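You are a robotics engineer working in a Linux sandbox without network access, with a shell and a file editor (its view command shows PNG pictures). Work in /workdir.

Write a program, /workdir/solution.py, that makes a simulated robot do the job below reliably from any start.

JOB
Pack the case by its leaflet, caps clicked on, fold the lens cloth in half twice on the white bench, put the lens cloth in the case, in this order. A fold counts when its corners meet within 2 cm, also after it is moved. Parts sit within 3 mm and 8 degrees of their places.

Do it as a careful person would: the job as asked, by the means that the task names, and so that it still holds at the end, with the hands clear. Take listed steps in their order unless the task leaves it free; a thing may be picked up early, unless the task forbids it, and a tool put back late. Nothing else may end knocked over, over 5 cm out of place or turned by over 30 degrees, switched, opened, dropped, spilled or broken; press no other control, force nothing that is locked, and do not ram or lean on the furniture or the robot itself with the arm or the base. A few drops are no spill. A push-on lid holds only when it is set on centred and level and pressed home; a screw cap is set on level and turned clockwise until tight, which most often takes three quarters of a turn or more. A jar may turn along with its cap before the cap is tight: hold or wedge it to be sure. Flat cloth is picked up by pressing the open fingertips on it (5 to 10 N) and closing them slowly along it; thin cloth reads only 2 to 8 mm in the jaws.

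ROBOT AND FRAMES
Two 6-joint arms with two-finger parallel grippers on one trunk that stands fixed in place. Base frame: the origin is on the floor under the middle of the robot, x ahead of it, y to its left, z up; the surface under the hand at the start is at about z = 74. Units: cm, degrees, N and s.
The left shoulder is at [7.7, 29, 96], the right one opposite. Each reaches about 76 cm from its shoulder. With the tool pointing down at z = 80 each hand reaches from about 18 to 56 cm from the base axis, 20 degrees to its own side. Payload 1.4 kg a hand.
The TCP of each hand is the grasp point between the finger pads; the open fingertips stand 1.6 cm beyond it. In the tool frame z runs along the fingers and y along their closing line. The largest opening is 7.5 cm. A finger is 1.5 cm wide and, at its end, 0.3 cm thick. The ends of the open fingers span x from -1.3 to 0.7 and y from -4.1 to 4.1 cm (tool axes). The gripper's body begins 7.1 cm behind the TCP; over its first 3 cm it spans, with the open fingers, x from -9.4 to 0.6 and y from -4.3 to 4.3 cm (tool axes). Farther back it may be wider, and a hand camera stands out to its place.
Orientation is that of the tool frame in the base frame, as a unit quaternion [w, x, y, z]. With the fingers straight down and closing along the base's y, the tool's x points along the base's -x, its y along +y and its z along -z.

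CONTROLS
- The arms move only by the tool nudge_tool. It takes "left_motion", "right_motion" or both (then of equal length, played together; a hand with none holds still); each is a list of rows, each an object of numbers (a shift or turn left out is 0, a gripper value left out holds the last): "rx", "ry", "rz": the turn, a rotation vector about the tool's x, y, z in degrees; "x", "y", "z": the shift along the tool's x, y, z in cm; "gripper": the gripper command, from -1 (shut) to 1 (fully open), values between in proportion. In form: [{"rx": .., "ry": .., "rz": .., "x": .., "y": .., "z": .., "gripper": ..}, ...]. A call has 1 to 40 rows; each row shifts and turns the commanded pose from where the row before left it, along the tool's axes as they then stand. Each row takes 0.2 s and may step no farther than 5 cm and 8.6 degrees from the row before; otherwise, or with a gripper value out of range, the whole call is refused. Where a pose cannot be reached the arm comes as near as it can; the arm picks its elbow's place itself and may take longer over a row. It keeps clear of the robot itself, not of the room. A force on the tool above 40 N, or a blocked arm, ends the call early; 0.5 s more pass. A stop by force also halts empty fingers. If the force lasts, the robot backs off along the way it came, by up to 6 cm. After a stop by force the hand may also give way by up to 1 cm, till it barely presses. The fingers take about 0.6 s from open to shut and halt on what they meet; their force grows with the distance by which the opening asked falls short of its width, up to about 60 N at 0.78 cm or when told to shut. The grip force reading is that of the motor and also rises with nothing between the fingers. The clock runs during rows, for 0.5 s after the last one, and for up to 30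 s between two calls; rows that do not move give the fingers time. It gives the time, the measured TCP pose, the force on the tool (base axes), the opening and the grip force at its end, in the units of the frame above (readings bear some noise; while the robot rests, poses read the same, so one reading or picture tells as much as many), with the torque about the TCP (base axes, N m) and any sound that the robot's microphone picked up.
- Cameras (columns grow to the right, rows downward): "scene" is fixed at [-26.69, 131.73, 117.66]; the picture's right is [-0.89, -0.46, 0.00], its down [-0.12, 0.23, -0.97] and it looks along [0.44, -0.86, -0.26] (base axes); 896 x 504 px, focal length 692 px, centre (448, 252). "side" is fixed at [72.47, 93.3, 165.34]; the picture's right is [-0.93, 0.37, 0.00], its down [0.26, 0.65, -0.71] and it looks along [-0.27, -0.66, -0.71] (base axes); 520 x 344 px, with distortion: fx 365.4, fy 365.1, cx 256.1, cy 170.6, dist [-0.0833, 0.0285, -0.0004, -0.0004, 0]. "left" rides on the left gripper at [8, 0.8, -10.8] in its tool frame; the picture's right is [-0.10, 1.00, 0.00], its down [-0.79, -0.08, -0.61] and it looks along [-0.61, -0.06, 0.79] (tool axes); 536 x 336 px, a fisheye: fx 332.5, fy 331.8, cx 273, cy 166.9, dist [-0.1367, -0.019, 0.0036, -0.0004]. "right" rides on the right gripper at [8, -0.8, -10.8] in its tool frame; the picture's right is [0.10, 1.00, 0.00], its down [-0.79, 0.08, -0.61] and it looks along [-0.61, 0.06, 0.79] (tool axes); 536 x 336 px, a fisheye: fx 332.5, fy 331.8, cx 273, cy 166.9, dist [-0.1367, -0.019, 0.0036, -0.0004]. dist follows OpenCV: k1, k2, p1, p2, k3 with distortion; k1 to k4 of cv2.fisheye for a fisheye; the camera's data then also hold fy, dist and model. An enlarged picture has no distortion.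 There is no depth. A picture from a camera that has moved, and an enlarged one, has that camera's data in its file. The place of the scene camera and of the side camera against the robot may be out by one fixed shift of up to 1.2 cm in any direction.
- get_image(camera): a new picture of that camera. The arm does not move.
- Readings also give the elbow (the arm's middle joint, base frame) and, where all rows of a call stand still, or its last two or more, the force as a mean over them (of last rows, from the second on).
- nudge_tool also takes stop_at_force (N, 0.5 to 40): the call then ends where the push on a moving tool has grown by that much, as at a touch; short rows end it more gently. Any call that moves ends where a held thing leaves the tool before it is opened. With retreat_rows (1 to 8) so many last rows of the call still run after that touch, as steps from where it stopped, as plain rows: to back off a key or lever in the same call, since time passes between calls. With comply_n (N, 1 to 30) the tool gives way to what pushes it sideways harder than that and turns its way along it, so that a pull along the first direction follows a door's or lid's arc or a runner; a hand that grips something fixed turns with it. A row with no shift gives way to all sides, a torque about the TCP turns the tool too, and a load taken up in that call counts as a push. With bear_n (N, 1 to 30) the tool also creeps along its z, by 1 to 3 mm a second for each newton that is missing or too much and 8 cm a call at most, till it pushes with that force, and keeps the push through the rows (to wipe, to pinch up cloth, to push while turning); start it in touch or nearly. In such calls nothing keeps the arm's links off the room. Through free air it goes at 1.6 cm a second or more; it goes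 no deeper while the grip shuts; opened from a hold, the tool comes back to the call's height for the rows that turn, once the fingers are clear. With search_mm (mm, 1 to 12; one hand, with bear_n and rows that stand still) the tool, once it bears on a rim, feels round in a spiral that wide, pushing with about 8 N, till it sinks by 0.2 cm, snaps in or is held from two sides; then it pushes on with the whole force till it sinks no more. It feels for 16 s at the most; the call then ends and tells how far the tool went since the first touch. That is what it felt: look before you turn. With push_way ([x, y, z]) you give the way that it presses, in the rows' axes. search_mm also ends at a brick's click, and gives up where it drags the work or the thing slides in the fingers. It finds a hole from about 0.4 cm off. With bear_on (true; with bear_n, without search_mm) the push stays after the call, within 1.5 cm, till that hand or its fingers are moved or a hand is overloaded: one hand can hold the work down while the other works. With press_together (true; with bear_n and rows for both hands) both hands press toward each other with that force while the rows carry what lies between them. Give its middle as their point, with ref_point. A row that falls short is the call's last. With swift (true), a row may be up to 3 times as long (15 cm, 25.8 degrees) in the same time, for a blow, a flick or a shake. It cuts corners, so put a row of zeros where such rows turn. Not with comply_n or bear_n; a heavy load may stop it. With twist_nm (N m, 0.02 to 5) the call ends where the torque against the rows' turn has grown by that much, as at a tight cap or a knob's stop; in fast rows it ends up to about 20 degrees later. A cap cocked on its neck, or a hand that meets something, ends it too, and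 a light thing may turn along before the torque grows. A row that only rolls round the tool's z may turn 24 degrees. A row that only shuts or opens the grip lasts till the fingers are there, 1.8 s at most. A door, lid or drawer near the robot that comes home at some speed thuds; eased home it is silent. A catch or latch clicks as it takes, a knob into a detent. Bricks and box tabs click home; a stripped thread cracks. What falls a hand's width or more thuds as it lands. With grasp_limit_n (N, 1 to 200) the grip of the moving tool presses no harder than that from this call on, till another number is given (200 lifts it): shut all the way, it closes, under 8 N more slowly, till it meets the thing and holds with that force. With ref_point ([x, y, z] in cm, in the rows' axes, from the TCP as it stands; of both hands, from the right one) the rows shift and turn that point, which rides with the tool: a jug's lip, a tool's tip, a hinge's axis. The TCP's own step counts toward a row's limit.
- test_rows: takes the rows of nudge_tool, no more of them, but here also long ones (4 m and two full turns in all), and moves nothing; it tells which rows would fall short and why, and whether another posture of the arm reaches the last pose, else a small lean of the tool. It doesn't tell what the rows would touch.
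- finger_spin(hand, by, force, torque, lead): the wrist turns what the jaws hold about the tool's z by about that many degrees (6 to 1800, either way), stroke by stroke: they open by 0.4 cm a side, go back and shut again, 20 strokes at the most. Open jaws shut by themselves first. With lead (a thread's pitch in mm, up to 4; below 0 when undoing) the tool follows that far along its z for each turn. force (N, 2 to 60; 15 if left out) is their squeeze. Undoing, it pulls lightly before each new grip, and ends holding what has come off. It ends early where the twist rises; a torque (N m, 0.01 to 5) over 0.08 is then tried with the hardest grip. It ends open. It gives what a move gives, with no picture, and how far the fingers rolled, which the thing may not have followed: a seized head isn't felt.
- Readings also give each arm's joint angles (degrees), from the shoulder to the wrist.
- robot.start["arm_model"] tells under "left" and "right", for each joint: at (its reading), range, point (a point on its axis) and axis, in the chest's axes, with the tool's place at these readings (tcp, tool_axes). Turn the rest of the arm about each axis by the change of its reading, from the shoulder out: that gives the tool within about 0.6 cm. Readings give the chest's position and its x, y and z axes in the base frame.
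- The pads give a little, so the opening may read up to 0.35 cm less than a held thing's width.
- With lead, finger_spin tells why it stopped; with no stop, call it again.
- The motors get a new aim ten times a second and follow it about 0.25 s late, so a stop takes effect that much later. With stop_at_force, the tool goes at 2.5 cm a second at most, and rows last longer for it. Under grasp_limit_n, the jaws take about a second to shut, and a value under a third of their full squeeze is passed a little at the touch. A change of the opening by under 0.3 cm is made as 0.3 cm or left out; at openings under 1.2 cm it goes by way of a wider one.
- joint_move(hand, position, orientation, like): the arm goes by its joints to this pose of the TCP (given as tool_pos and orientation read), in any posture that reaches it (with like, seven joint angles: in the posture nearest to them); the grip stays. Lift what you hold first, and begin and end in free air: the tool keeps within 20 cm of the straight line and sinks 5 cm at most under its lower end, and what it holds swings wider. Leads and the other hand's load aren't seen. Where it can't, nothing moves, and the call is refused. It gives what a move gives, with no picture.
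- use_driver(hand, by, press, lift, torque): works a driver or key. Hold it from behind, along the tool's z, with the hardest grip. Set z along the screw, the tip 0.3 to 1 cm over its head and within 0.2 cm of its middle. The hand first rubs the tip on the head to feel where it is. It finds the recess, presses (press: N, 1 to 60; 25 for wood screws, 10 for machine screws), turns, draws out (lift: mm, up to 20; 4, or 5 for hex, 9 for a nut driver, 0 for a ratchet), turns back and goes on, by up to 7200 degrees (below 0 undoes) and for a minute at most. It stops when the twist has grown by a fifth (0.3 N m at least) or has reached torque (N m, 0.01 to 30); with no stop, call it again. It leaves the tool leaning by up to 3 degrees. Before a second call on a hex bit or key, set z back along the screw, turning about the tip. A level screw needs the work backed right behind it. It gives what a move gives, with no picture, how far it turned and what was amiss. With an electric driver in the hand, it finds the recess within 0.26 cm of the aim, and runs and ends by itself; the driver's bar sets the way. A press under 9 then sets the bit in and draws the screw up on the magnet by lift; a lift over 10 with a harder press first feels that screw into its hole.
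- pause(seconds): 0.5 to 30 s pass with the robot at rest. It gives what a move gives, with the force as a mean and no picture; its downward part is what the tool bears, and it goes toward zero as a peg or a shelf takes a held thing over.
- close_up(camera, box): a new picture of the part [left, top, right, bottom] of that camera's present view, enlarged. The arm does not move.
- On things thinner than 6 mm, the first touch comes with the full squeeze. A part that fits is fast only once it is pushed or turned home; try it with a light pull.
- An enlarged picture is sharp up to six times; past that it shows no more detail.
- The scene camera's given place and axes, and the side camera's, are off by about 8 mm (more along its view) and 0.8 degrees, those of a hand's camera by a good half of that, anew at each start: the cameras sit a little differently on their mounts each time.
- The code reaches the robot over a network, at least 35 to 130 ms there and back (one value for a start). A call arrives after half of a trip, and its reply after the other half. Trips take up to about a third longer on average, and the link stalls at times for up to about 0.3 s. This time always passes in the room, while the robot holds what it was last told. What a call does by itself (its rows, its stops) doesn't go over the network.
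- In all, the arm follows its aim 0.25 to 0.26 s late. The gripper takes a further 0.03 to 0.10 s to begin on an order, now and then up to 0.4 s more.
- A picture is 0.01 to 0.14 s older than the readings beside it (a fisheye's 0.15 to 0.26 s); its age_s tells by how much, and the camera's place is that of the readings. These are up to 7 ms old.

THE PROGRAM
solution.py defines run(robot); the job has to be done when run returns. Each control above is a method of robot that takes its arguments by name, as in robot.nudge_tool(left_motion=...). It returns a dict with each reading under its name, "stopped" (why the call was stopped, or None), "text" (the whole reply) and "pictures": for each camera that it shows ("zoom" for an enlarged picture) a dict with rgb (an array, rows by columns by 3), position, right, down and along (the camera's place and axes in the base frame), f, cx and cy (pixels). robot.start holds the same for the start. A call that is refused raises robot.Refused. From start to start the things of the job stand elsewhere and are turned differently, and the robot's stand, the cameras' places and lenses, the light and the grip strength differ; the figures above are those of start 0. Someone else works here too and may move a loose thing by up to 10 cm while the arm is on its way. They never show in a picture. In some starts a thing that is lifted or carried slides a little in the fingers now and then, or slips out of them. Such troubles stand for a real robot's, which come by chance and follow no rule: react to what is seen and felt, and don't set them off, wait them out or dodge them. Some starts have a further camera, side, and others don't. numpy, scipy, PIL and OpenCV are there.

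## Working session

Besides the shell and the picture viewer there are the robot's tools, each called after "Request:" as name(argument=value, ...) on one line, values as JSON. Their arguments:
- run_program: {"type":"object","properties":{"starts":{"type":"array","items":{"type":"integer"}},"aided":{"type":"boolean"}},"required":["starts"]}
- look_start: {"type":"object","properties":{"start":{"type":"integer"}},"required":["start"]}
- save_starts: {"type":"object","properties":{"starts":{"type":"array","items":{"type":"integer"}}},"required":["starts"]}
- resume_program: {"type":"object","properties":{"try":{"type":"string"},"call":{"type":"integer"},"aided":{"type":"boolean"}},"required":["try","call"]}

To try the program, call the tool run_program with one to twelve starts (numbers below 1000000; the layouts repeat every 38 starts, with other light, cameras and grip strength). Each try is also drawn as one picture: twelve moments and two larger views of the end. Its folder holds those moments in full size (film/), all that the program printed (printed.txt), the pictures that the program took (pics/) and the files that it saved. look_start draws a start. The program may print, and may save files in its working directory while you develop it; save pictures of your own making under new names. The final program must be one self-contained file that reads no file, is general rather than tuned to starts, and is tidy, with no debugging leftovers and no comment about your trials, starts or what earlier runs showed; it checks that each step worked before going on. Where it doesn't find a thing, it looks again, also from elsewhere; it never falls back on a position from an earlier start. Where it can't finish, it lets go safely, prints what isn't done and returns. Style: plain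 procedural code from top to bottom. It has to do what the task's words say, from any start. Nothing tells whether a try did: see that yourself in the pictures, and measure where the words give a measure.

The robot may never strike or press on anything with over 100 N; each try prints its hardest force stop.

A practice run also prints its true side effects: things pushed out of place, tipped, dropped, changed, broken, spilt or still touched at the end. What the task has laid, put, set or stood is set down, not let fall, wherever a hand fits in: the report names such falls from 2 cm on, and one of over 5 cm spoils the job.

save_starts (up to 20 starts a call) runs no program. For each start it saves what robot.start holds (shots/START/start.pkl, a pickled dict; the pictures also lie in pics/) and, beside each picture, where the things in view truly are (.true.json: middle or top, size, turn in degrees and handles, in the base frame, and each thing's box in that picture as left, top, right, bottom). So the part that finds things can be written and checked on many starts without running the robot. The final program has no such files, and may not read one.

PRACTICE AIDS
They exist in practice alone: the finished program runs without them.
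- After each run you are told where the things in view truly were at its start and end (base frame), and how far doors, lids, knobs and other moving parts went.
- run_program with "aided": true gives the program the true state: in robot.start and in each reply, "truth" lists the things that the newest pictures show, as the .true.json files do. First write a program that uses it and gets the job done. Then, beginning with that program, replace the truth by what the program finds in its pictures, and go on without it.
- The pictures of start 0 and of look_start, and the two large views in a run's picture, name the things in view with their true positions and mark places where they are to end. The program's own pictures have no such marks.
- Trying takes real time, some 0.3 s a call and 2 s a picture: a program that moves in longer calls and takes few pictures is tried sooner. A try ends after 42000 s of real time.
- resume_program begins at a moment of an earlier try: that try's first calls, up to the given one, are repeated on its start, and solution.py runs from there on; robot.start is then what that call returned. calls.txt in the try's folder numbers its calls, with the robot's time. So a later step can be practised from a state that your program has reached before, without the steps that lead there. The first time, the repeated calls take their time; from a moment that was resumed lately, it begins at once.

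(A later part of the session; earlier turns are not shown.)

```bash
cd /workdir; ls; ls dev | head -100; cat dev/p8.py
```

```text
__pycache__
dev
pics
runs
shots
solution.py
start0
summ.txt
v
b.sh
b2.py
bak1
bak2
bay.py
bc.py
bc2.py
c0.py
cal.pkl
cl.py
cn.py
cr.py
cx.py
dbg.py
dp.py
dup.py
e.py
e1.py
e2.py
e3.py
e4.py
e5.py
ed.py
ex.py
f1.py
f1s.py
f2.py
f3.py
f4.py
feas.py
feas2.py
fin.py
final_v1.py
final_v2.py
fl.py
fl2.py
fs.py
g1.py
g2.py
gp.py
hg.py
hh.py
hi.py
k1.py
la.py
last.py
last.sh
lay.py
laymont.py
lb.py
lf.py
lg.py
lib0.py
log.txt
lv.py
ly.py
ly2.py
ly3.py
mc.py
mc2.py
mk.sh
mm.py
mock.py
mont.py
mv.py
mv2.py
nip.py
off.py
old1
p1.py
p2.py
p3.py
p3_v13.py
p4.py
p5.py
p6.py
p7.py
p7_v4.py
p7_v5.py
p7_v6.py
p8.py
p8_old.py
p8_sfold.py
p8_v10.py
p8_v11.py
p8_v12.py
p8_v13.py
p8_v14.py
p8_v15.py
p8_v16.py
p8_v17.py
p8_v18.py
p8_v19.py
p8_v2.py
p8_v20.py
p8_v21.py
p8_v22.py
p8_v3.py
p8_v4.py
p8_v5.py
# ---------------------------------------------------------------- handling the cloth

TIP = shift(.7, 0, 1.6)     # the corner of the fingertips that meets the bench
LEANS = np.array([(turn, pitch, roll) for turn in range(-36, 37, 12) for pitch in (-15, -5, 5, 15, 25, 35, 40, 45)
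                  for roll in range(-45, 61, 15)], float)
UPRIGHT = LEANS[(LEANS[:, 2] == 0) & (LEANS[:, 1] > 0)]
# First fold: how far from the cloth's side and past its middle each hand pinches, and its roll in laying down.
INSET, PAST, ROLL = {'left': .65, 'right': 1.2}, {'left': .25, 'right': 0}, {'left': 15, 'right': 45}
SKEW = -2                   # degrees by which these pinches are turned, against the shear between the halves
GIRTH = np.array([8, 8, 8, 8, 6, 5, 4.5, 4.5, 4.5, 4.5])    # radii of an arm, from the shoulder to the hand
LOOSE, SQUARE, STRICT = (25, 50, 45), (16, 50, 45), (10, 30, 12)       # leeways of a lean
EMPTY = .03                 # shut fingers that read less than this hold nothing
SNUG = .36                  # the opening that holds a doubled hem without crushing it
NO_WAY = 50                 # the cost of what cannot be done
# Ways of the fingertips: distance to the side on which the cloth comes to lie, and height.
HOVER = np.array([(0, 0), (0, 7)])
LAY = np.array([(20, 14.5), (19, 12.2), (14, 10.3), (9, 7), (5, 3.5), (0, 1.2)])
SWING = .8                  # degrees by which the line of the hands turns for each cm of laying down
PULLS = (13, 17, 21)        # how far the strip may be drawn in as its near end is lifted
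HEM = np.array([2.85, .1])  # how far a scooped corner comes to lie beyond the fingertips, ahead and to the left
EDGE = {'left': 2.9, 'right': 1.1}      # how far from the strip's sides the hands scoop


def leaning(points, yaw, leans):
    """Tool poses with the fingertips at the points, for each lean (turn, pitch and roll) from the yaw."""
    turn, pitch, roll = np.reshape(leans, (-1, 3)).T
    R = Rotation.from_euler('ZXY', np.c_[yaw + turn, roll, 180 - pitch], degrees=True).as_matrix()
    poses = np.tile(np.eye(4), np.shape(points)[:-1] + (len(R), 1, 1))
    poses[..., :3, :3], poses[..., :3, 3] = R, np.asarray(points)[..., None, :] - R @ TIP[:3, 3]
    return poses


def way_points(places, line, way):
    """The points of a way that ends at each of the places, coming from the left of the line."""
    xy = np.reshape(places, (-1, 1, 2)) + way[:, :1] * direction(line + 90)
    return np.dstack([xy, np.broadcast_to(BENCH + way[:, 1], xy.shape[:2])])


def lean_costs(hand, points, yaw, leans, liked=(0, 15, 0), fence=(0, np.inf), leeway=LOOSE):
    """What each lean costs at each point; much if out of reach, in the way of things, or beyond the fence.

    The fence keeps the hands apart. It is given by its bearing and its distance from the fingertips.
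    """
    hull = few_hand_points(5) - TIP[:3, 3]
    cloud = hull[hull[:, 2] < -3] @ leaning(np.zeros(3), yaw, leans)[:, :3, :3].transpose(0, 2, 1)
    room = joint_room(hand, leaning(points, yaw, leans))
    free = (room > -8) & ((cloud[..., :2] @ direction(fence[0])).max(1) < fence[1])
    index = np.nonzero(free)
    cloud = points[index[:-1]][:, None] + cloud[index[-1]]
    free[index] = (on_map(W['floor'], cloud) < cloud[..., 2] - 1).all(1)
    return (3 * np.exp(-np.maximum(room, -8) / 3) + NO_WAY * (room < 0) + 9 * NO_WAY * ~free
            + (((leans - liked) / leeway) ** 2).sum(1))


def line_ends(middles, line, span):
    """Place, yaw and fence of each hand on a line: far apart both face along it, close together they face each other."""
    left, right = (middles + s * span / 2 * direction(line) for s in (1, -1))
    if span > 20:
        return {'right': (right, line, (line, 7.5)), 'left': (left, line, (line + 180, span - 9))}
    return {'right': (right, line, (line, 3.5)), 'left': (left, line + 180, (line + 180, 2.4))}


def skeleton(hand, poses):
    """Middles of balls, with the radii in GIRTH, that fill the arm at each of the poses."""
    q = np.radians(joints_for(hand, poses))
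    out = np.c_[direction(-SIDE[hand] * np.degrees(q[:, 0])), np.zeros(len(q))]
    angles = np.c_[q[:, 1], q[:, 1] + q[:, 2] - np.pi / 2, q[:, 1] + q[:, 2]][:, [0, 0, 0, 1, 2, 2, 2, 2], None]
    links = np.array([8.8, 8.8, 8.8, 6, 6.1, 6.1, 6.1, 6.1])[:, None] * (np.sin(angles) * out[:, None] + np.cos(angles) * [0, 0, 1])
    arm = [6, 30 * SIDE[hand], 96] + 2 * out[:, None] + np.cumsum(links, 1)
    return np.hstack([arm, placed_points(poses, np.array([(-4.4, 0, -16.6), (-4.4, 0, -11)]))])


def lean_pair(point, line, span, liked, leeway=LOOSE):
    """The cost and the poses of the best leans for both hands around a point, with the arms clear of each other."""
    costs, poses, balls = [], [], []
    for hand, (place, yaw, fence) in line_ends(point[:2], line, span).items():
        cost = lean_costs(hand, np.r_[place, point[2]][None], yaw, LEANS, liked[hand], fence, leeway)[0]
        good = cost.argsort()[:60]
        costs.append(cost[good])
        poses.append(leaning(np.r_[place, point[2]], yaw, LEANS[good]))
        balls.append(skeleton(hand, poses[-1]))
    gaps = (norm(balls[0][:, None, :, None] - balls[1][:, None]) - GIRTH[:, None] - GIRTH).min((2, 3))
    cost = costs[0][:, None] + costs[1] + np.exp(np.minimum(4 - gaps, 6))
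    i, j = np.unravel_index(cost.argmin(), cost.shape)
    note(('gap', gaps[i, j]))
    return cost[i, j], {'right': poses[0][i], 'left': poses[1][j]}


def both_cost(middles, line, span, way):
    """For each middle the cost of having both hands upright on the line, at the heights of the way."""
    return sum(lean_costs(hand, way_points(places, line, way), yaw, UPRIGHT, fence=fence, leeway=SQUARE).mean(1).min(-1)
               for hand, (places, yaw, fence) in line_ends(middles, line, span).items())


def lay_cost(end, line, span):
    """The cost of drawing the hanging cloth down till the fingertips are around the end."""
    liked, way = {hand: (0, 20, ROLL[hand]) for hand in SIDE}, LAY[[0, 3, -1]]
    return np.mean([lean_pair(point, line + SWING * aside, span, liked, LOOSE if aside else STRICT)[0]
                    for point, aside in zip(way_points(end, line, way)[0], way[:, 0])])


def flip_costs(middles, line, width, length, pull):
    """For each middle of a strip, the cost of laying its near end on its far end."""
    ahead, span = direction(line - 90), width - sum(EDGE.values())
    starts = middles - (length / 2 - 3) * ahead
    room = (middles - pull * ahead)[:, 0] - abs(ahead[1]) * width / 2 - W['front']
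    return (both_cost(starts - ahead, line, span, HOVER) + both_cost(starts - (pull - 8) * ahead, line, span, np.array([(0, 13)]))
            + both_cost(starts + (length - 1 - pull) * ahead, line, span, HOVER) + room / 15 + NO_WAY * (room < 2) + (pull - 13) / 2)


def free_places(line, width, length, step=2.0):
    """Middles at which such a rectangle lies on the bench, clear of all things."""
    middles = grid_points(np.arange(W['front'] + 6, 62, step), np.arange(-40, 40, step))[:, :2]
    ground = spots((middles[:, None], line, width, length), *grid_points(*[np.linspace(-1, 1, 15)] * 2).T[:2])
    return middles[((on_map(W['floor'], ground) == BENCH) & (ground[..., 0] > W['front'])).all(1)]


def cheapest(options, what):
    """The rest of the option whose first entry, its cost, is the lowest."""
    best = min(options, key=lambda option: option[0], default=[np.inf])
    note(('cost', what, round(best[0], 1)))
    if best[0] > NO_WAY / 3:
        raise Trouble('there is no way to ' + what)
    return best[1:]


def fingertips(hand):
    return (tool_now(hand) @ TIP)[:3, 3]


def gather(hands, widths, steps=np.zeros(3)):
    """Closes the fingers through the widths while each hand's command is shifted by the steps.

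    A fold that slips between the fingers stops the robot; then the rest is sent anew.
    """
    steps = np.broadcast_to(steps, (len(widths), 3))
    angles = {hand: np.array([joints_for(hand, shift(*step) @ W['command'][hand]) for step in steps]) for hand in hands}
    rows = np.arange(len(widths))
    for _ in range(4):
        if send({hand: q[rows] for hand, q in angles.items()}, widths[rows]):
            break
        done = abs(widths - max(map(opening, hands))).argmin()
        rows = np.r_[done, done:len(widths)]


def bear_down(hand, force):
    for _ in range(3):
        height = fingertips(hand)[2]
        if press(hand, TIP, force) and height - fingertips(hand)[2] < .6:
            break


def land(hand, down, width, force):
    """Presses the open fingertips on the cloth at the pose."""
    glide(hand, shift(z=.8) @ down, 1.5, width)
    settle(hand, shift(z=.8) @ down, within=(.15, .15, .4, .7, .7, 3))
    glide(hand, shift(z=-.2) @ down, .4)
    bear_down(hand, force)


def pucker(hands, width, sweep=(0, 0)):
    """Nearly closes the fingers along the cloth on which they press, then eases the press, or cloth would jam under them.

    With a sweep the hands move that way meanwhile, so that the finger on that side stays where it is.
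    """
    W['squeeze'].update(dict.fromkeys(hands, 200))
    widths = np.arange(width, 1.25, -.35 if any(sweep) else -.2)
    gather(hands, widths, np.c_[np.outer((width - widths) / 2 + 1.3, sweep), (widths - width) / 20])
    for hand in hands:
        press(hand, TIP, 1.5)


def pinch(hands, width):
    """Pinches up the cloth on which the fingers press; gives the hands that have not got it."""
    pucker(hands, width)
    gather(hands, np.zeros(2))
    for hand in hands:
        press(hand, TIP, 0)
    return [hand for hand in hands if opening(hand) < EMPTY]


def scoop(downs, inward, width, tilt):
    """Gathers all layers at an edge of the cloth: one finger sweeps in over the bench while the other stays on the cloth.

    The hands lean onto the sweeping finger by the tilt. Gives where their fingertips met the cloth.
    """
    for hand, down in downs.items():
        tip = (down @ TIP)[:3, 3]
        land(hand, pose(rot(tilt * np.r_[inward[1], -inward[0], 0]), tip) @ shift(*-tip) @ down, width, 6)
    note('landed2')
    landed = {hand: fingertips(hand)[:2] for hand in downs}
    pucker(downs, width, inward)
    widths = np.array([1.02, .69, SNUG, SNUG])
    if not follow({hand: [shift(*k * inward, -.1) @ tool_now(hand) for k in (.3, .55, .75, .75)] for hand in downs}, widths):
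        gather(downs, widths[2:])
    for hand in downs:
        press(hand, TIP, 0)
        if opening(hand) > .65:         # a layer is caught under a fingertip
            note(('aim', 'jam', hand, opening(hand)))
            glide(hand, shift(z=.5) @ tool_now(hand), .2, opening(hand) + .35)
            gather([hand], np.full(3, SNUG))
            note(('aim', 'jam', hand, opening(hand)))
    return landed


def glide_all(ends):
    follow(paths_to({hand: tool_now(hand) for hand in ends}, ends, 1))


def lift(hands, height):
    glide_all({hand: shift(z=height) @ tool_now(hand) for hand in hands})


def unpinch(hands, width, height=6):
    """Opens the fingers and lifts them off."""
    widths = np.minimum(np.arange(1.3, width + 1, .6), width)
    follow({hand: [tool_now(hand)] * len(widths) for hand in hands}, widths)
    lift(hands, height)


def slide(piece, goal, goal_line):
    """Draws the cloth over the bench under both fingertips, till its middle lies at the goal."""
    middle, line, width, length = piece
    steps = np.linspace(0, 1, 3 + int(max(norm(goal - middle), abs(goal_line - line) / 3) / 1.5))
    frames = np.array([pose(rot([0, 0, line - 90 + k * (goal_line - line)]), [*(middle + k * (goal - middle)), BENCH])
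                       for k in steps])
    options = []
    for x, y, _ in grid_points(np.array([-1, 0, 1]) * (length / 2 - 5), np.array([-1, 0, 1]) * (width / 2 - 5.5)):
        way = apply(frames[-1], [x, y, 0]) - apply(frames[0], [x, y, 0])
        lead = unit(way) @ (apply(frames[0], [x, y, 0]) - frames[0][:3, 3])
        for hand in SIDE:
            for yaw in range(-180, 180, 30):
                for pitch in (5, 20, 35):
                    poses = frames @ tool([x, y, 0], yaw, pitch) @ inv(TIP)
                    room, cloud = joint_room(hand, poses).min(), placed_points(poses, few_hand_points(6))
                    if room > 2 and (on_map(W['floor'], cloud) < cloud[..., 2] + 1).all():
                        options.append((-norm(way) - lead + pitch / 10 + 20 / room, hand, poses))
    hand, poses = cheapest(options, 'slide the cloth into reach')
    use(hand)
    travel(hand, shift(z=2) @ poses[0], 6)
    settle(hand, shift(z=.6) @ poses[0], within=(.5, .5, .4, .6, .6, 5))
    follow({hand: [poses[0]] * 8 + list(poses)}, bear_n=3)
    lag = (poses[-1] @ TIP)[:2, 3] - fingertips(hand)[:2]       # the soft wrist stays behind by about as much each time
    follow({hand: path_to(tool_now(hand), shift(*unit(lag) * min(norm(lag), 2)) @ poses[-1], least=8)}, bear_n=3)
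    note(('aim', 'slide', hand, piece, goal, goal_line, (poses[0] @ TIP)[:2, 3] - middle, lag, (poses[-1] @ TIP)[:2, 3] - fingertips(hand)[:2]))
    glide(hand, shift(z=4) @ tool_now(hand), 1.5)


def flat_costs(middles, line, width, length):
    """For each middle of the flat cloth, the cost of folding it there; it must not hang over the bench's edge."""
    room = middles[..., 0] - abs(direction(line)) @ [width, length] / 2 - W['front']
    return both_cost(middles, line, width - sum(INSET.values()), HOVER) + np.exp(-room / 1.2) / 2


def bring_near(piece, effort):
    """Slides the flat cloth to where both hands reach the ends of its midline, if that is worth the effort."""
    middle, line, width, length = piece
    options = [(flat_costs(*piece)[0] - effort, middle, line)]
    for goal_line in range(70, 111, 10):
        middles = free_places(goal_line, width - 1, length - 1, 1.5)
        gap = middles[:, 1] - abs(direction(goal_line)) @ [length, width] / 2 - W['scene']['case'][1, 3] - CASE_HALF[1]
        cost = flat_costs(middles, goal_line, width, length) + norm(middles - middle) / 40 + np.exp(-gap / 1.5)
        options += [(c + abs(goal_line - line) / 100, m, goal_line) for c, m in zip(cost, middles)]
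    goal, goal_line = cheapest(options, 'reach the cloth with both hands')
< truncated lines 375-410 >
...rs."""
    line, place, out = piece[1], (down @ TIP)[:2, 3], direction(piece[1]) * SIDE[hand]
    corners, side, ahead = spots(piece, [1, -1], SIDE[hand]), spots(piece, 0, SIDE[hand]), direction(line - 90)
    view = view_from_above(hand, down, corners)
    seen = [see_corner(view, corner, bearing(corner - piece[0])) for corner in corners]
    edge = see_edge(view, side - 2.5 * ahead, 5 * ahead, -out)
    moves = [found - corner for found, corner in zip(seen, corners) if found is not None]
    note(('aim', hand, *seen, edge))
    if edge is None and not moves:
        raise Trouble('the cloth is not where it was')
    if len(moves) == 2 and abs((moves[0] - moves[1]) @ ahead) > 2:      # one of them does not lie flat
        moves = [min(moves, key=lambda move: abs(move @ ahead))]
    moved = np.mean(moves or [np.zeros(2)], 0)
    outward = (moved @ out if edge is None else -edge) - INSET[hand]
    return shift(*side - place + (moved @ ahead + PAST[hand]) * ahead + outward * out) @ down


def move_line(point, line, span, liked, leeway=LOOSE, width=None):
    """Brings the fingertips of both hands together onto a line around a point; with a width they open on the way."""
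    for _ in range(3):
        left, right = fingertips('left'), fingertips('right')
        start, start_line, ways = (left + right) / 2, bearing(left - right), {hand: [tool_now(hand)] for hand in SIDE}
        for k in np.linspace(0, 1, 2 + int(max(norm(point - start) / 6, abs(line - start_line) / 15)))[1:]:
            poses = lean_pair(start + k * (point - start), start_line + k * (line - start_line), span, liked, leeway)[1]
            for hand, way in paths_to({hand: way[-1] for hand, way in ways.items()}, poses, .4 if width else 1.5, 4).items():
                ways[hand] += way
        widths = width and np.minimum(opening('left') + .7 * np.arange(2, len(ways['left']) + 1), width)
        done = follow({hand: way[1:] for hand, way in ways.items()}, widths)
        if min(map(opening, SIDE)) < EMPTY:
            raise Trouble('the cloth slipped from the fingers')
        if done:
            return poses
    raise Trouble('the hands met something')


def plan_strip(piece):
    """Where the fingertips end the first fold, and on what line, so that both hands reach the strip for the second."""
    middle, line, width, length = piece
    span, options = width - sum(INSET.values()), []
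    for margin in (1.7, .8):
        W['floor'] = floor_map(margin)
        for goal_line in range(-20, 31, 10):
            middles, left = free_places(goal_line, width + 2 * margin, length / 2 + 3, 1.5), direction(goal_line + 90)
            ends = middles - (length / 4 - 2.3) * left
            cost = np.min([np.mean([flip_costs(middles + astray * left, goal_line + 90, length / 2, width, pull)
                                    for astray in (0, 1.5 * margin)], 0) for pull in PULLS], 0) + norm(middles - middle) / 100
            for i in (cost + both_cost(ends, goal_line, span, LAY[-1:]) / 10).argsort()[:12]:
                options.append(((cost[i] + lay_cost(ends[i], goal_line, span)) / 5 + abs(goal_line) / 500, ends[i], goal_line))
        if any(option[0] < 3 for option in options):
            break
    return cheapest(options, 'lay down the folded cloth')


def fold_first(piece):
    """Lifts the cloth by both ends of its midline, so that the halves hang together, and draws it down as a strip."""
    middle, line, width, length = piece
    goal, goal_line = plan_strip(piece)
    W['floor'] = floor_map(.8)
    leans, downs = {}, {}
    park('left')
    for hand, (place, yaw, fence) in line_ends(middle, line, width - sum(INSET.values())).items():
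        leans[hand] = upright_lean(hand, place, yaw, fence)
        downs[hand] = aim_between(hand, leaning(np.r_[place, BENCH], yaw + SKEW, leans[hand])[0], piece)
    note(('fold', goal, goal_line, *leans.values()))
    empty = list(downs)
    for gape in (4.2, 4.6, 5.2):
        for hand in empty:
            land(hand, downs[hand], gape, 8)
        pinch(empty, gape)
        lift(empty, 1.5)
        empty = [hand for hand in SIDE if opening(hand) < EMPTY]
        if not empty:
            break
        note(('aim', 'again', empty))
        lift(empty, 2)
    else:
        raise Trouble('the hands did not get the cloth')
    note('pinched')
    left, right = fingertips('left'), fingertips('right')
    span, rolled = norm(left - right) - .3, {hand: (0, leans[hand][1], ROLL[hand]) for hand in SIDE}
    lift(SIDE, 2)
    move_line((left + right) / 2 + [0, 0, 15.5], bearing(left - right), span, leans)
    for k, point in enumerate(way_points(goal, goal_line, LAY)[0]):
        move_line(point, goal_line + SWING * LAY[k, 0], span, *((leans,) if k < 1 else (rolled,) if k < 4 else (rolled, STRICT)))
    unpinch(SIDE, 3.5)
    note('rel')
    park_both()
    return goal + (length / 4 - 2.3) * direction(goal_line + 90), goal_line + 90, length / 2, width


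def scoop_end(piece):
    """Scoops up both layers of the strip's near end. Gives the leans, and how far from the left side each hand holds."""
    _, line, width, _ = piece
    axes = direction(line + np.array([-90, 0]))
    ends = line_ends(spots(piece, -1, 0) + [.85, (EDGE['right'] - EDGE['left']) / 2] @ axes, line, width - sum(EDGE.values()))
    leans, corners, landed, empty = {hand: upright_lean(hand, *end) for hand, end in ends.items()}, {}, {}, list(ends)
    note(('aim', 'leans', *leans.values()))
    park('left')
    for _ in range(4):
        downs = {}
        for hand in empty:
            corner, down = spots(piece, -1, SIDE[hand]), leaning(np.r_[ends[hand][0], BENCH], ends[hand][1], leans[hand])[0]
            seen = see_corner(view_from_above(hand, down, [corner]), corner, line + 90 - 45 * SIDE[hand])
            note(('aim', hand, corner, seen))
            corners[hand] = corner if seen is None else seen
            downs[hand] = shift(*corners[hand] - corner) @ down
        landed.update(scoop(downs, axes[0], 5.9, 4))
        note('shut2')
        holds = {hand: tool_now(hand) for hand in SIDE}
        glide_all({hand: shift(*.7 * axes[0], 4) @ T for hand, T in holds.items()})
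        left_behind = {hand: cloth_share(look(hand), fingertips(hand) - [*1.8 * axes[0], 2.5], .6) for hand in SIDE}
        note(('aim', 'behind', *np.round(list(left_behind.values()), 2)))
        note('lifted2')
        empty = [hand for hand in SIDE if left_behind[hand] > .15]
        if not empty:
            return leans, [(corners['left'] - landed[hand]) @ axes[1] for hand in SIDE]
        glide_all({hand: shift(*-axes[0] * (hand in empty), .5) @ T for hand, T in holds.items()})
        unpinch(empty, 3)
    raise Trouble('the hands do not get both layers of the cloth')


def brush(hand, end, way):
    """Brushes the top layer of the cloth along the way, with fingertips that come down slantwise to the end pose."""
    for _ in range(2):
        glide(hand, shift(*-way, 3) @ end, 1.5, 1.2)
        settle(hand, shift(*-way, 1.3) @ end, within=(.3, .3, .25, 2, 2, 3))
        glide(hand, end, .4)
        glide(hand, shift(z=3) @ end, 1)


def smooth_hem(laid, axes):
    """Lets go of the rolled hem and unrolls it: the front finger opens over it while the other holds the cloth.

    At the loose corners the top layer is then brushed up to the next.
    """
    unpinch(laid, 2, 1.5)
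    follow({hand: [shift(z=z) @ tool_now(hand) for z in (.7, 1.4, 2.3, 3.5)] for hand in laid}, 3.5)
    note('free2')
    skim, places = rot(-4 * np.r_[axes[1], 0]), {}
    for hand, T in laid.items():
        place = places[hand] = np.r_[(T @ TIP)[:2, 3] - 3 * axes[0], BENCH]
        down = pose(skim @ tool(place, *heading(T))[:3, :3], place) @ inv(TIP)
        glide(hand, shift(z=5) @ down, 1.5, 1.2)
        land(hand, down, 1.2, 4)
    note('borne2')
    end = tool(np.r_[places['left'][:2] + .5 * axes[0], fingertips('left')[2]], *heading(laid['left'])) @ inv(TIP)
    widths = np.arange(1.6, 7.3, .4)
    gather(laid, widths, np.outer((widths - 1.2) / 2 + 1, skim[:, :2] @ axes[0]))
    lift(laid, 7)
    note('stroked2')
    brush('left', end, 5 * axes[0])
    lift(['left'], 4)


def fold_second(piece):
    """Lays the strip's near end on its far end and strokes it flat."""
    middle, line, width, length = piece
    axes = direction(line + np.array([-90, 0]))
    pull = cheapest([(flip_costs(middle[None], line, width, length, pull)[0] / 5, pull) for pull in PULLS], 'fold the strip')[0]
    leans, (inset, farthest) = scoop_end(piece)
    start, across = (fingertips('left') + fingertips('right'))[:2] / 2, (fingertips('left') - fingertips('right'))[:2]
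    span, turn = min(farthest - inset, norm(across) + 1), 0
    for along, z in (6.1 - pull, 13), (9.1 - pull, 10.5):
        move_line(np.r_[start + along * axes[0], BENCH + z], bearing(across), span, leans)
    note('way2')
    far = spots(piece, 1, 1) + [-pull, 2.4] @ axes
    for along, aside, z in (-5, 1.5, 5), (-2.5, 1.5, 2.7), (0, .5, 1.8), (0, 0, .8):
        end = far + ([along, aside - inset] - HEM) @ axes - span / 2 * direction(line + turn)
        poses = move_line(np.r_[end, BENCH + z], line + turn, span, leans, STRICT)
        seen = see_corner(look('left'), far, line - 45) if aside else None
        note(('aim', 'far', far, seen, round(inset, 1)))
        far = far if seen is None else seen
        other = see_corner(look('right'), far - width * axes[1], line - 135, height=1.2) if aside and not along else None
        turn = turn if other is None else np.clip(bearing(far - other) - line, -6, 6)
        note(('aim', 'other', other, turn, span, norm(across)))
    for hand, T in poses.items():
        settle(hand, T @ TIP, TIP, (.15, .15, .3, 4, 4, 8), 4)
    note('laid2')
    smooth_hem(poses, axes)
    note('rel2')
    park('right')
    W['active'] = 'left'
    return far - [length / 4, width / 2] @ axes, line, width, length / 2


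# ---------------------------------------------------------------- bringing the folded cloth into the case

NIP = 1.8       # how far from the closed corner the fingertips pinch
GAPE = 4.8      # how wide they open for it
TRAIL = 10.0    # how far behind the fingertips lies the point about which the dragged cloth turns
LANE = -21.0    # the x, in the case's frame, along which it passes the case


def drag_way(place, course, reach):
    """Points of the fingertips and courses that draw the cloth along the front of the case and slantwise into the bay.

    The cloth's middle is reach behind the fingertips.
    """
    case = W['scene']['case']
    slant = direction(45)
    pivot = apply(inv(case), np.r_[place - TRAIL * direction(course), BENCH])[:2]
    stations = [(LANE, min(pivot[1] - 8, CASE_HALF[1] + 12)), BAY_MIDDLE + LANE * slant / slant[0],
                BAY_MIDDLE - (TRAIL - reach + .8) * slant]
    stations = stations[2 if pivot[1] - pivot[0] < BAY_MIDDLE[1] + 4 else 1 if pivot[1] < CASE_HALF[1] + 14 else 0:]
    pivots, courses = [pivot], [course - bearing(case[:, 0])]
    for station in stations:
        turn = (bearing(station - pivots[-1]) - courses[-1] + 180) % 360 - 180
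        swing, run = 1 + int(abs(turn) / 9), 1 + int(norm(station - pivots[-1]) / 2)
        pivots += [pivots[-1]] * swing + list(np.linspace(pivots[-1], station, run + 1)[1:])
        courses += list(courses[-1] + turn * np.minimum(np.arange(1, swing + run + 1) / swing, 1))
    xy = np.array(pivots) + TRAIL * direction(np.array(courses))
    outside = (abs(xy) - CASE_HALF).max(1)
    heights = np.interp(outside, [4, 8], [CASE_RIM + 1.5, 1.6])
    return apply(case, np.c_[xy, heights]), np.array(courses) + bearing(case[:, 0])


def plan_drag(points, courses):
    """The hand, its pose for the pinch and its poses along as much of the way as is best done with one hold."""
    holds = []
    for hand in SIDE:
        for flip in (0, 180):
            along = np.array([lean_costs(hand, p[None], c + flip, LEANS, (0, 20, 0))[0] for p, c in zip(points, courses)])
            take = np.array([lean_costs(hand, way_points(p[:2], 0, HOVER), c + flip, UPRIGHT, (0, 20, 0))[0].mean(0)
                             for p, c in zip(points, courses)]) + (UPRIGHT[:, 0] / 12) ** 2 + 9 * (points[:, 2:] > BENCH + 2)
            holds.append((hand, flip, along, take))
    rest = np.zeros(len(points))
    for i in range(len(points) - 2, -1, -1):
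        options = [(2 + take[i].min() + np.maximum.accumulate(along[i:].min(1))[1:] + rest[i + 1:], hand, flip, along, take)
                   for hand, flip, along, take in holds]
        cost, hand, flip, along, take = min(options, key=lambda option: option[0].min())
        rest[i] = cost.min()
    cheapest([(rest[0] - 4,)], 'bring the cloth to the case')
    poses = [leaning(p, c + flip, LEANS[k])[0] for p, c, k in zip(points[:cost.argmin() + 2], courses, along.argmin(1))]
    return hand, leaning(np.r_[points[0, :2], BENCH], courses[0] + flip, UPRIGHT[take[0].argmin()])[0], poses


def drag(hand, down, poses):
    """Pinches the cloth at the pose down and draws it through the poses, as far as it stays in the fingers."""
    land(hand, down, GAPE, 5)
    if pinch([hand], GAPE):
        return
    note('nipped')
    way = sum((path_to(A, B, 1.5, 5) for A, B in zip([tool_now(hand)] + poses, poses)), [])
    for i in range(0, len(way), 12):
        if not follow({hand: way[i:i + 12]}) or opening(hand) < EMPTY:
            return
        note('dragged')
    glide(hand, shift(z=BENCH + 1.2 - fingertips(hand)[2]) @ tool_now(hand), .6)


def stow(piece, course):
    """Draws the folded cloth by its closed corner, which points along the course, till it is seen in the bay."""
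    for _ in range(7):
        middle, line, width, length = piece
        reach = np.hypot(width, length) / 2 - NIP
        place = middle + reach * direction(course)
        points, courses = drag_way(place, course, reach)
        hand, down, poses = plan_drag(points, courses)
        note(('drag', hand, place, course, heading(down), len(poses), len(points)))
        use(hand)
        travel(hand, shift(z=7) @ down, 6)
        corner = place + NIP * direction(course)
        seen = see_corner(look(hand), corner, course, 4, .7)
        drag(hand, down if seen is None else shift(*seen - corner) @ down, poses[1:])
        course = courses[norm(points[:, :2] - fingertips(hand)[:2]).argmin()]
        piece = fingertips(hand)[:2] - reach * direction(course), course + 45, width, length
        unpinch([hand], 4.5)
        note('left')
        piece = rectangle(see_cloth(hand, piece), course + 45)
        course = piece[1] - 45
        note(('aim', 'bay', apply(inv(W['scene']['case']), [*piece[0], BENCH])[:2] - BAY_MIDDLE, piece[1:]))
        if max(piece[2:]) > 1.5 * max(width, length):
            raise Trouble('the cloth has come unfolded')
        if (abs(apply(inv(W['scene']['case']), [*piece[0], BENCH])[:2] - BAY_MIDDLE) < 3).all():
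            return
    raise Trouble('the cloth does not get into the bay')
```

```bash
cd /workdir/dev; diff p8.py p8_v22.py; cat b.sh; cat v.py; cat z4.py; cat z9.py; cat z2.py; cat stg.py | head -60
```

```text
8c8
< INSET, PAST, ROLL = {'left': .65, 'right': 1.2}, {'left': .25, 'right': 0}, {'left': 15, 'right': 45}
---
> INSET, PAST, ROLL = {'left': .65, 'right': 1.2}, {'left': .45, 'right': -.13}, {'left': 15, 'right': 45}
20c20
< HEM = np.array([2.85, .1])  # how far a scooped corner comes to lie beyond the fingertips, ahead and to the left
---
> HEM = np.array([3, .33])    # how far a scooped corner comes to lie beyond the fingertips, ahead and to the left
185c185
<     The hands lean onto the sweeping finger by the tilt. Gives where their fingertips met the cloth.
---
>     The hands lean onto the sweeping finger by the tilt.
191d190
<     landed = {hand: fingertips(hand)[:2] for hand in downs}
203d201
<     return landed
391c389
<     """Scoops up both layers of the strip's near end. Gives the leans, and how far from the left side each hand holds."""
---
>     """Scoops up both layers of the strip's near end. Gives the leans, and how far from the side the left hand holds."""
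395c393
<     leans, corners, landed, empty = {hand: upright_lean(hand, *end) for hand, end in ends.items()}, {}, {}, list(ends)
---
>     leans, corners, empty = {hand: upright_lean(hand, *end) for hand, end in ends.items()}, {}, list(ends)
406c404
<         landed.update(scoop(downs, axes[0], 5.9, 4))
---
>         scoop(downs, axes[0], 5.9, 4)
408c406
<         holds = {hand: tool_now(hand) for hand in SIDE}
---
>         inset, holds = (corners['left'] - fingertips('left')[:2]) @ axes[1], {hand: tool_now(hand) for hand in SIDE}
415c413
<             return leans, [(corners['left'] - landed[hand]) @ axes[1] for hand in SIDE]
---
>             return leans, inset
459c457
<     leans, (inset, farthest) = scoop_end(piece)
---
>     leans, inset = scoop_end(piece)
461c459
<     span, turn = min(farthest - inset, norm(across) + 1), 0
---
>     span, turn = norm(across) - .2, 0
474d471
<         note(('aim', 'other', other, turn, span, norm(across)))
#!/bin/bash
cd /workdir/dev; ./mk.sh p1.py p2.py p3.py p4.py p5.py p6.py p7.py p8.py p9.py dbg.py cx.py rx.py y0.py y4.py z1.py "$@"
S=[4370+k for k in (4,7,9,11,16,22,26,28,30,31,33,37)]
VAR={}

def pack_case(): pass
def verdict(): pass
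def stow(*a): pass
_run4=run
def run(robot):
    globals().update(VAR.get(START,{}))
    if START in VAR: print(VAR[START])
    try: _run4(robot)
    except Exception: log(traceback.format_exc());print('CRASH',traceback.format_exc()[-200:])
    dump()
VAR={}
def tipstate(tag,way,stays):
    r=tc();c=np.zeros((4,3)) if r is None else np.c_[(r[:,:2]-FR['o'])@np.c_[FR['u'],[-FR['u'][1],FR['u'][0]]],r[:,2]-74]
    log('  ',tag,*['| %.2f %.1f %.1f'%(fingertips(h)@way+opening(h)/2-stays[h],np.degrees(tool_now(h)[2,1]*np.sign(tool_now(h)[:3,1]@way)),opening(h)) for h in SIDE],c[:,0].round(1),c[1:3,2].round(1))

FR['pics']=()
_note2=note
def note(tag):
    _note2(tag)
    if tag in ZOOM and not MOCK:
        v=look('left');z=close_look(v,fingertips('left')*[1,1,0]+[0,0,75 if tag in('free2','rel2') else fingertips('left')[2]+.5],5);save(tag,cv2.resize((z['image']*z['white']).clip(0,255).astype(np.uint8)[...,::-1],(240,240),interpolation=cv2.INTER_AREA))
ZOOM=('lifted2','laid2','free2','rel2')
def starts(k,n=12): return [2204+38*(k+i//3)+(11,4,30)[i%3] for i in range(n)]

_run=run
VAR={}
def run(robot):
    globals().update(VAR.get(START,{}))
    if START in VAR: print(VAR[START])
    try: _run(robot)
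    except Exception: log(traceback.format_exc());print('CRASH',traceback.format_exc()[-200:])
    log('END',len(CALLS),W['reply']['time_s'],round(time.time()-T0))
    if 'truth' in robot.start and not MOCK: verdict();st('end')
    dump()
"""per-stage corner mismatches: python3 stg.py run [run..]"""
import sys,glob,re,numpy as np
def rows(f):
    out={}
    for l in open(f):
        m=re.match(r'(\w+)\s+u \[(.*?)\] v \[(.*?)\] z \[(.*?)\] max (\S+) w (\S+) (\S+)(?: \[(.*?)\])?',l)
        if m: out.setdefault(m[1],[]).append([np.array(m[i].split(),float) for i in (2,3,4)]+[float(m[5]),float(m[6]),float(m[7]),np.array((m[8] or '0 0 0').split(),float)])
    return out
def f(*a): return ' '.join(('%+.1f'%x).replace('0.','.') if abs(x)<.95 else '%+.1f'%x for x in a)
if __name__=='__main__':
  for r in sys.argv[1:]:
    for d in sorted(glob.glob('/workdir/runs/%s_*'%r)):
        try: R=rows(d+'/log.txt')
        except Exception: continue
        s=d.split('/')[-1].replace('_start',':')
        for t in ('strip','shut2','way2'):
            if t in R: u,v,z,*o=R[t][-1 if t=='shut2' else 0];s+=' |%s %s'%(t[:2],f(u[0]-u[3],v[0]-v[3]))+(' n %s'%f(v[1]-v[2]) if t=='strip' else ' z %.1f %.1f w %.2f %.2f'%(z[1],z[2],o[1],o[2]) if t=='shut2' else '')
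        for t in ('rel2','end2'):
            if t in R:
                u,v,z,m,*o=R[t][0];s+=' |%s 03 %s 12 %s P %s z %.1f %.1f = %.1f'%(t[:3],f(u[0]-u[3],v[0]-v[3]),f(u[1]-u[2],v[1]-v[2]),f((u[1]+u[2]-u[0]-u[3])/2,(v[1]+v[2]-v[0]-v[3])/2),z[1],z[2],m) if t=='rel2' else ' > %.1f'%m
        print(s)
```

```bash
cd /workdir/dev; sed -n 255,300p p8.py; cat p9.py; cat p7.py
```

```text
def bring_near(piece, effort):
    """Slides the flat cloth to where both hands reach the ends of its midline, if that is worth the effort."""
    middle, line, width, length = piece
    options = [(flat_costs(*piece)[0] - effort, middle, line)]
    for goal_line in range(70, 111, 10):
        middles = free_places(goal_line, width - 1, length - 1, 1.5)
        gap = middles[:, 1] - abs(direction(goal_line)) @ [length, width] / 2 - W['scene']['case'][1, 3] - CASE_HALF[1]
        cost = flat_costs(middles, goal_line, width, length) + norm(middles - middle) / 40 + np.exp(-gap / 1.5)
        options += [(c + abs(goal_line - line) / 100, m, goal_line) for c, m in zip(cost, middles)]
    goal, goal_line = cheapest(options, 'reach the cloth with both hands')
    note(('aim', 'near', piece, goal, goal_line, W['front']))
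    if goal is not middle:
        slide(piece, goal, goal_line)
    return goal is not middle


# ---------------------------------------------------------------- folding

def pose_to_see(hand, down, places):
    """The pose nearest to a hover over down at which the hand's camera shows most of the ground around the places."""
    view, wrist = W['open view'][hand], shift(-4.4, 0, -24)
    around = np.vstack([grid_points([x - 1.6, x + 1.6], [y - 1.6, y + 1.6]) for x, y in places])
    options = []
    for tilt, height, _ in grid_points(np.arange(0, 36, 5), np.arange(7, 20)):
        T = shift(z=height) @ down @ wrist @ twist([0, 0, 0, 0, tilt, 0]) @ inv(wrist)
        cloud = apply(T, hand_points(4))
        if (T @ TIP)[2, 3] > BENCH + 5.5 and (cloud[:, 2] > on_map(W['floor'], cloud) + 1.5).all():
            hidden = ~usable(view, project(view, apply(view['tool'] @ inv(T), around)))
            options.append((hidden.sum() + tilt / 25 + height / 15 + np.maximum(1 - joint_room(hand, T), 0), T))
    return cheapest(options, 'look at the cloth')[0]


def upright_lean(hand, place, yaw, fence):
    return UPRIGHT[lean_costs(hand, way_points(place, 0, HOVER), yaw, UPRIGHT, fence=fence, leeway=SQUARE)[0].sum(0).argmin()]


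def view_from_above(hand, down, places):
    """Takes a picture of the places and then hovers over the pose."""
    travel(hand, pose_to_see(hand, down, places), 4)
    view = look(hand)
    glide(hand, shift(z=4) @ down)
    return view


def aim_between(hand, down, piece):
    """Moves the pose for a pinch at the hand's side of the flat cloth till it is midway between the two corners."""


# ---------------------------------------------------------------- the job

def let_cloth_go():
    """Lowers what the hands hold of the cloth, lets go and gets the hands out of the way."""
    holding = [hand for hand in SIDE if opening(hand) < 1.2]
    if holding:
        follow(paths_to({hand: tool_now(hand) for hand in holding},
                        {hand: shift(z=on_map(W['floor'], fingertips(hand)) + 1.5 - fingertips(hand)[2]) @ tool_now(hand)
                         for hand in holding}, 1))
        unpinch(holding, 4)
    back_off()
    park_both()


def fold_cloth():
    """Folds the cloth twice, looking at its outline before and after each step. Gives the packet's rectangle."""
    piece = rectangle(W['cloth']) if len(W['cloth']) else (apply(W['scene']['case'], [-8, 35, 0])[:2], 90, 40, 40)
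    piece, slides = rectangle(see_cloth('left', piece)), 0
    side = (piece[2] + piece[3]) / 2
    for _ in range(10):
        try:
            if min(piece[2:]) > .75 * side:
                slides += 1
                if slides > 4 or not bring_near(piece, .8 * slides):
                    note(('stage', 'FLAT', piece))
                    piece = fold_first(piece)
            elif piece[3] > .75 * side:
                note(('stage', 'STRIP', piece))
                piece = fold_second(piece)
            elif piece[2] < .75 * side:
                note(('stage', 'PACKET', piece))
                return piece
        except Trouble:
            note(('trouble',))
            let_cloth_go()
        piece = rectangle(see_cloth('left', piece), piece[1])
    raise Trouble('the cloth does not get folded')


def run(robot):
    W.update({'robot': robot, 'reply': robot.start, 'heard': '', 'active': None, 'command': {}, 'open view': {},
              'scene': {}, 'lost': {}, 'missed': [], 'clicked': set(), 'adrift': set(),
              'whites': {hand: [] for hand in SIDE}})
    for key, value in (('offset', np.zeros(6)), ('drift', np.zeros(3)), ('mount', np.eye(4)), ('sag', np.zeros(6)),
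                       ('squeeze', 200)):
        W[key] = dict.fromkeys(SIDE, value)
    to_do = ['packing the case', 'folding the cloth', 'putting the cloth in the case']
    try:
        views = survey()
        W['front'], W['cloth'] = find_front(views), cloth_outline(views)[0]
        pack_case()
        to_do.pop(0)
        note(('stage', 'PACKED', None))
        W['floor'] = floor_map(1.5)
        packet = fold_cloth()
        to_do.pop(0)
        stow(packet, packet[1] + 135)
        to_do.pop(0)
        park(W['active'])
    except Trouble as trouble:
        note(('trouble',))
        print('Not done: %s, as %s.' % (', '.join(to_do) or 'parking the hand', trouble))
        with contextlib.suppress(Trouble):
            let_cloth_go() if 'floor' in W else back_off()
# ---------------------------------------------------------------- seeing the cloth

CELL = .25
MAP_X, MAP_Y = np.arange(10, 95, CELL), np.arange(-55, 75, CELL)


def top_view(views, z=BENCH + .15):
    """The bench seen from above, put together from the views, and where any of them shows it."""
    places = grid_points(MAP_X, MAP_Y, z)
    total, sight = np.zeros((len(places), 3)), np.zeros(len(places))
    for view in views:
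        pixels, eye = project(view, places), view['camera'][:3, 3] - places
        weight = usable(view, pixels) * (30 * eye[:, 2] / norm(eye) ** 2) ** 6
        total += sample(view['image'], pixels) * weight[:, None]
        sight += weight
    return (total / (sight[:, None] + 1e-12)).reshape(len(MAP_X), len(MAP_Y), 3), sight.reshape(len(MAP_X), -1) > .003


def yellowness(colours):
    """1 for the cloth and 0 for the bench, in light and in shade."""
    red, green, blue = np.moveaxis(colours, -1, 0)
    return np.clip((1 - blue / (green + 1e-3)) / .55, 0, 1) * (green > .7 * red) * (red > .95 * green) * (red > .25)


def find_front(views):
    """The x at which the bench begins."""
    image, seen = top_view(views, BENCH)
    pale = (image.min(2) > .55) & (image.min(2) > .8 * image.max(2)) | (yellowness(image) > .5)
    span = abs(MAP_Y - W['scene']['case'][1, 3] - 10) < 40
    off = ((seen & ~pale)[:, span].sum(1) >= .7 * seen[:, span].sum(1))
    nearest = min(T[0, 3] for T in W['scene'].values())
    return MAP_X[off & (MAP_X < nearest)].max(initial=17) + 1


def cloth_outline(views):
    """Points around the largest yellow patch, and those of them beyond which nothing is seen."""
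    image, seen = top_view(views)
    yellow = (seen & (yellowness(image) > .5)).astype(np.uint8)
    contours = cv2.findContours(cv2.morphologyEx(yellow, cv2.MORPH_OPEN, np.ones((3, 3))), cv2.RETR_EXTERNAL,
                                cv2.CHAIN_APPROX_NONE)[0]
    contour = max(contours, key=cv2.contourArea, default=None)
    if contour is None or cv2.contourArea(contour) * CELL ** 2 < 35:
        return np.zeros((0, 2)), np.zeros((0, 2))
    columns, rows = contour[:, 0].T
    outline = np.c_[MAP_X[rows], MAP_Y[columns]]
    return outline, outline[cv2.erode(seen.astype(np.uint8), np.ones((5, 5)))[rows, columns] == 0]


def rectangle(outline, line=90):
    """The smallest rectangle around the points: middle, the axis nearest to the line, width along it, and length."""
    (x, y), sizes, angle = cv2.minAreaRect(outline.astype(np.float32))
    k = round((line - angle) / 90)
    return np.array([x, y]), angle + 90 * k, sizes[k % 2] - .5, sizes[1 - k % 2] - .5


def spots(piece, ahead, across):
    """Points of a rectangle, by shares of its half length and half width."""
    middle, line, width, length = piece
    return (middle + np.multiply.outer(ahead, direction(line - 90)) * length / 2
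            + np.multiply.outer(across, direction(line)) * width / 2)


def see_cloth(hand, piece):
    """Looks at the cloth, which is thought to be this rectangle, till all of its outline is seen."""
    views, need = [], np.ones(8)
    targets = spots(piece, [-1, -1, -1, 0, 1, 1, 1, 0], [-1, 0, 1, 1, 1, 0, -1, -1])
    for attempt in range(8):
        hand, T, worth = best_view([hand] if attempt < 4 else SIDE, np.c_[targets, np.full(len(need), BENCH)], need)
        use(hand)
        travel(hand, T, FULL_OPEN)
        views.append(look(hand))
        outline, unsure = cloth_outline(views)
        if len(unsure) < .01 * len(outline):
            return outline
        need = need * (1 - .8 * worth)
        if len(unsure):
            unsure = unsure[::1 + len(unsure) // 8]
            targets = np.vstack([targets, unsure + 3 * unit(unsure - outline.mean(0))])
            need = np.r_[need / 3, np.ones(len(unsure))]
    raise Trouble('the cloth is not in plain sight')


def see_edge(view, start, along, inward):
    """How far inward of the stretch from start to start + along the view shows an edge of the cloth, or None."""
    across = np.arange(-3, 3.01, .05)
    places = start + np.linspace(0, 1, 15)[:, None, None] * along + across[:, None] * inward
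    pixels = project(view, np.dstack([places, np.full(places.shape[:2], BENCH + .15)]))
    yellow, seen = yellowness(sample(view['image'], pixels)), usable(view, pixels)
    steps = np.where(seen[:, 12:] & seen[:, :-12], yellow[:, 12:] - yellow[:, :-12], 0)
    found = [np.average(across[6:-6], weights=np.maximum(s - .7 * s.max(), 0)) for s in steps if s.max() > .5]
    return np.median(found) if len(found) > 3 else None


def see_corner(view, place, course, leg=1.5, height=.15):
    """The corner of the cloth that lies near the place and points along the course, or None if it is hidden.

    It is the corner of the right angle that just holds the cloth's tip, over legs of the given length.
    """
    steps = np.arange(-3 - leg, 4, .05)
    places = place + steps[:, None, None] * direction(course - 45) + steps[:, None] * direction(course + 45)
    pixels = project(view, np.dstack([places, np.full(places.shape[:2], BENCH + height)]))
    seen = usable(view, pixels)
    yellow = ((yellowness(sample(view['image'], pixels)) > .5) & seen).astype(np.uint8)
    cells = np.argwhere(cv2.morphologyEx(yellow, cv2.MORPH_OPEN, np.ones((5, 5))))
    if not len(cells):
        return None
    i, j = cells[cells.sum(1) > cells.sum(1).max() - leg / .05].max(0)
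    plain = 10 < min(i, j) and max(i, j) < len(steps) - 6 and seen[norm(places - places[i, j]) < .7].all()
    return places[i, j] if plain else None


def cloth_share(view, point, reach):
    """How much of a level patch around the point the view shows to be cloth."""
    patch = grid_points(*(np.linspace(-reach, reach, 9) + point[:2, None]), point[2])
    return (yellowness(sample(view['image'], project(view, patch))) > .5).mean()
```

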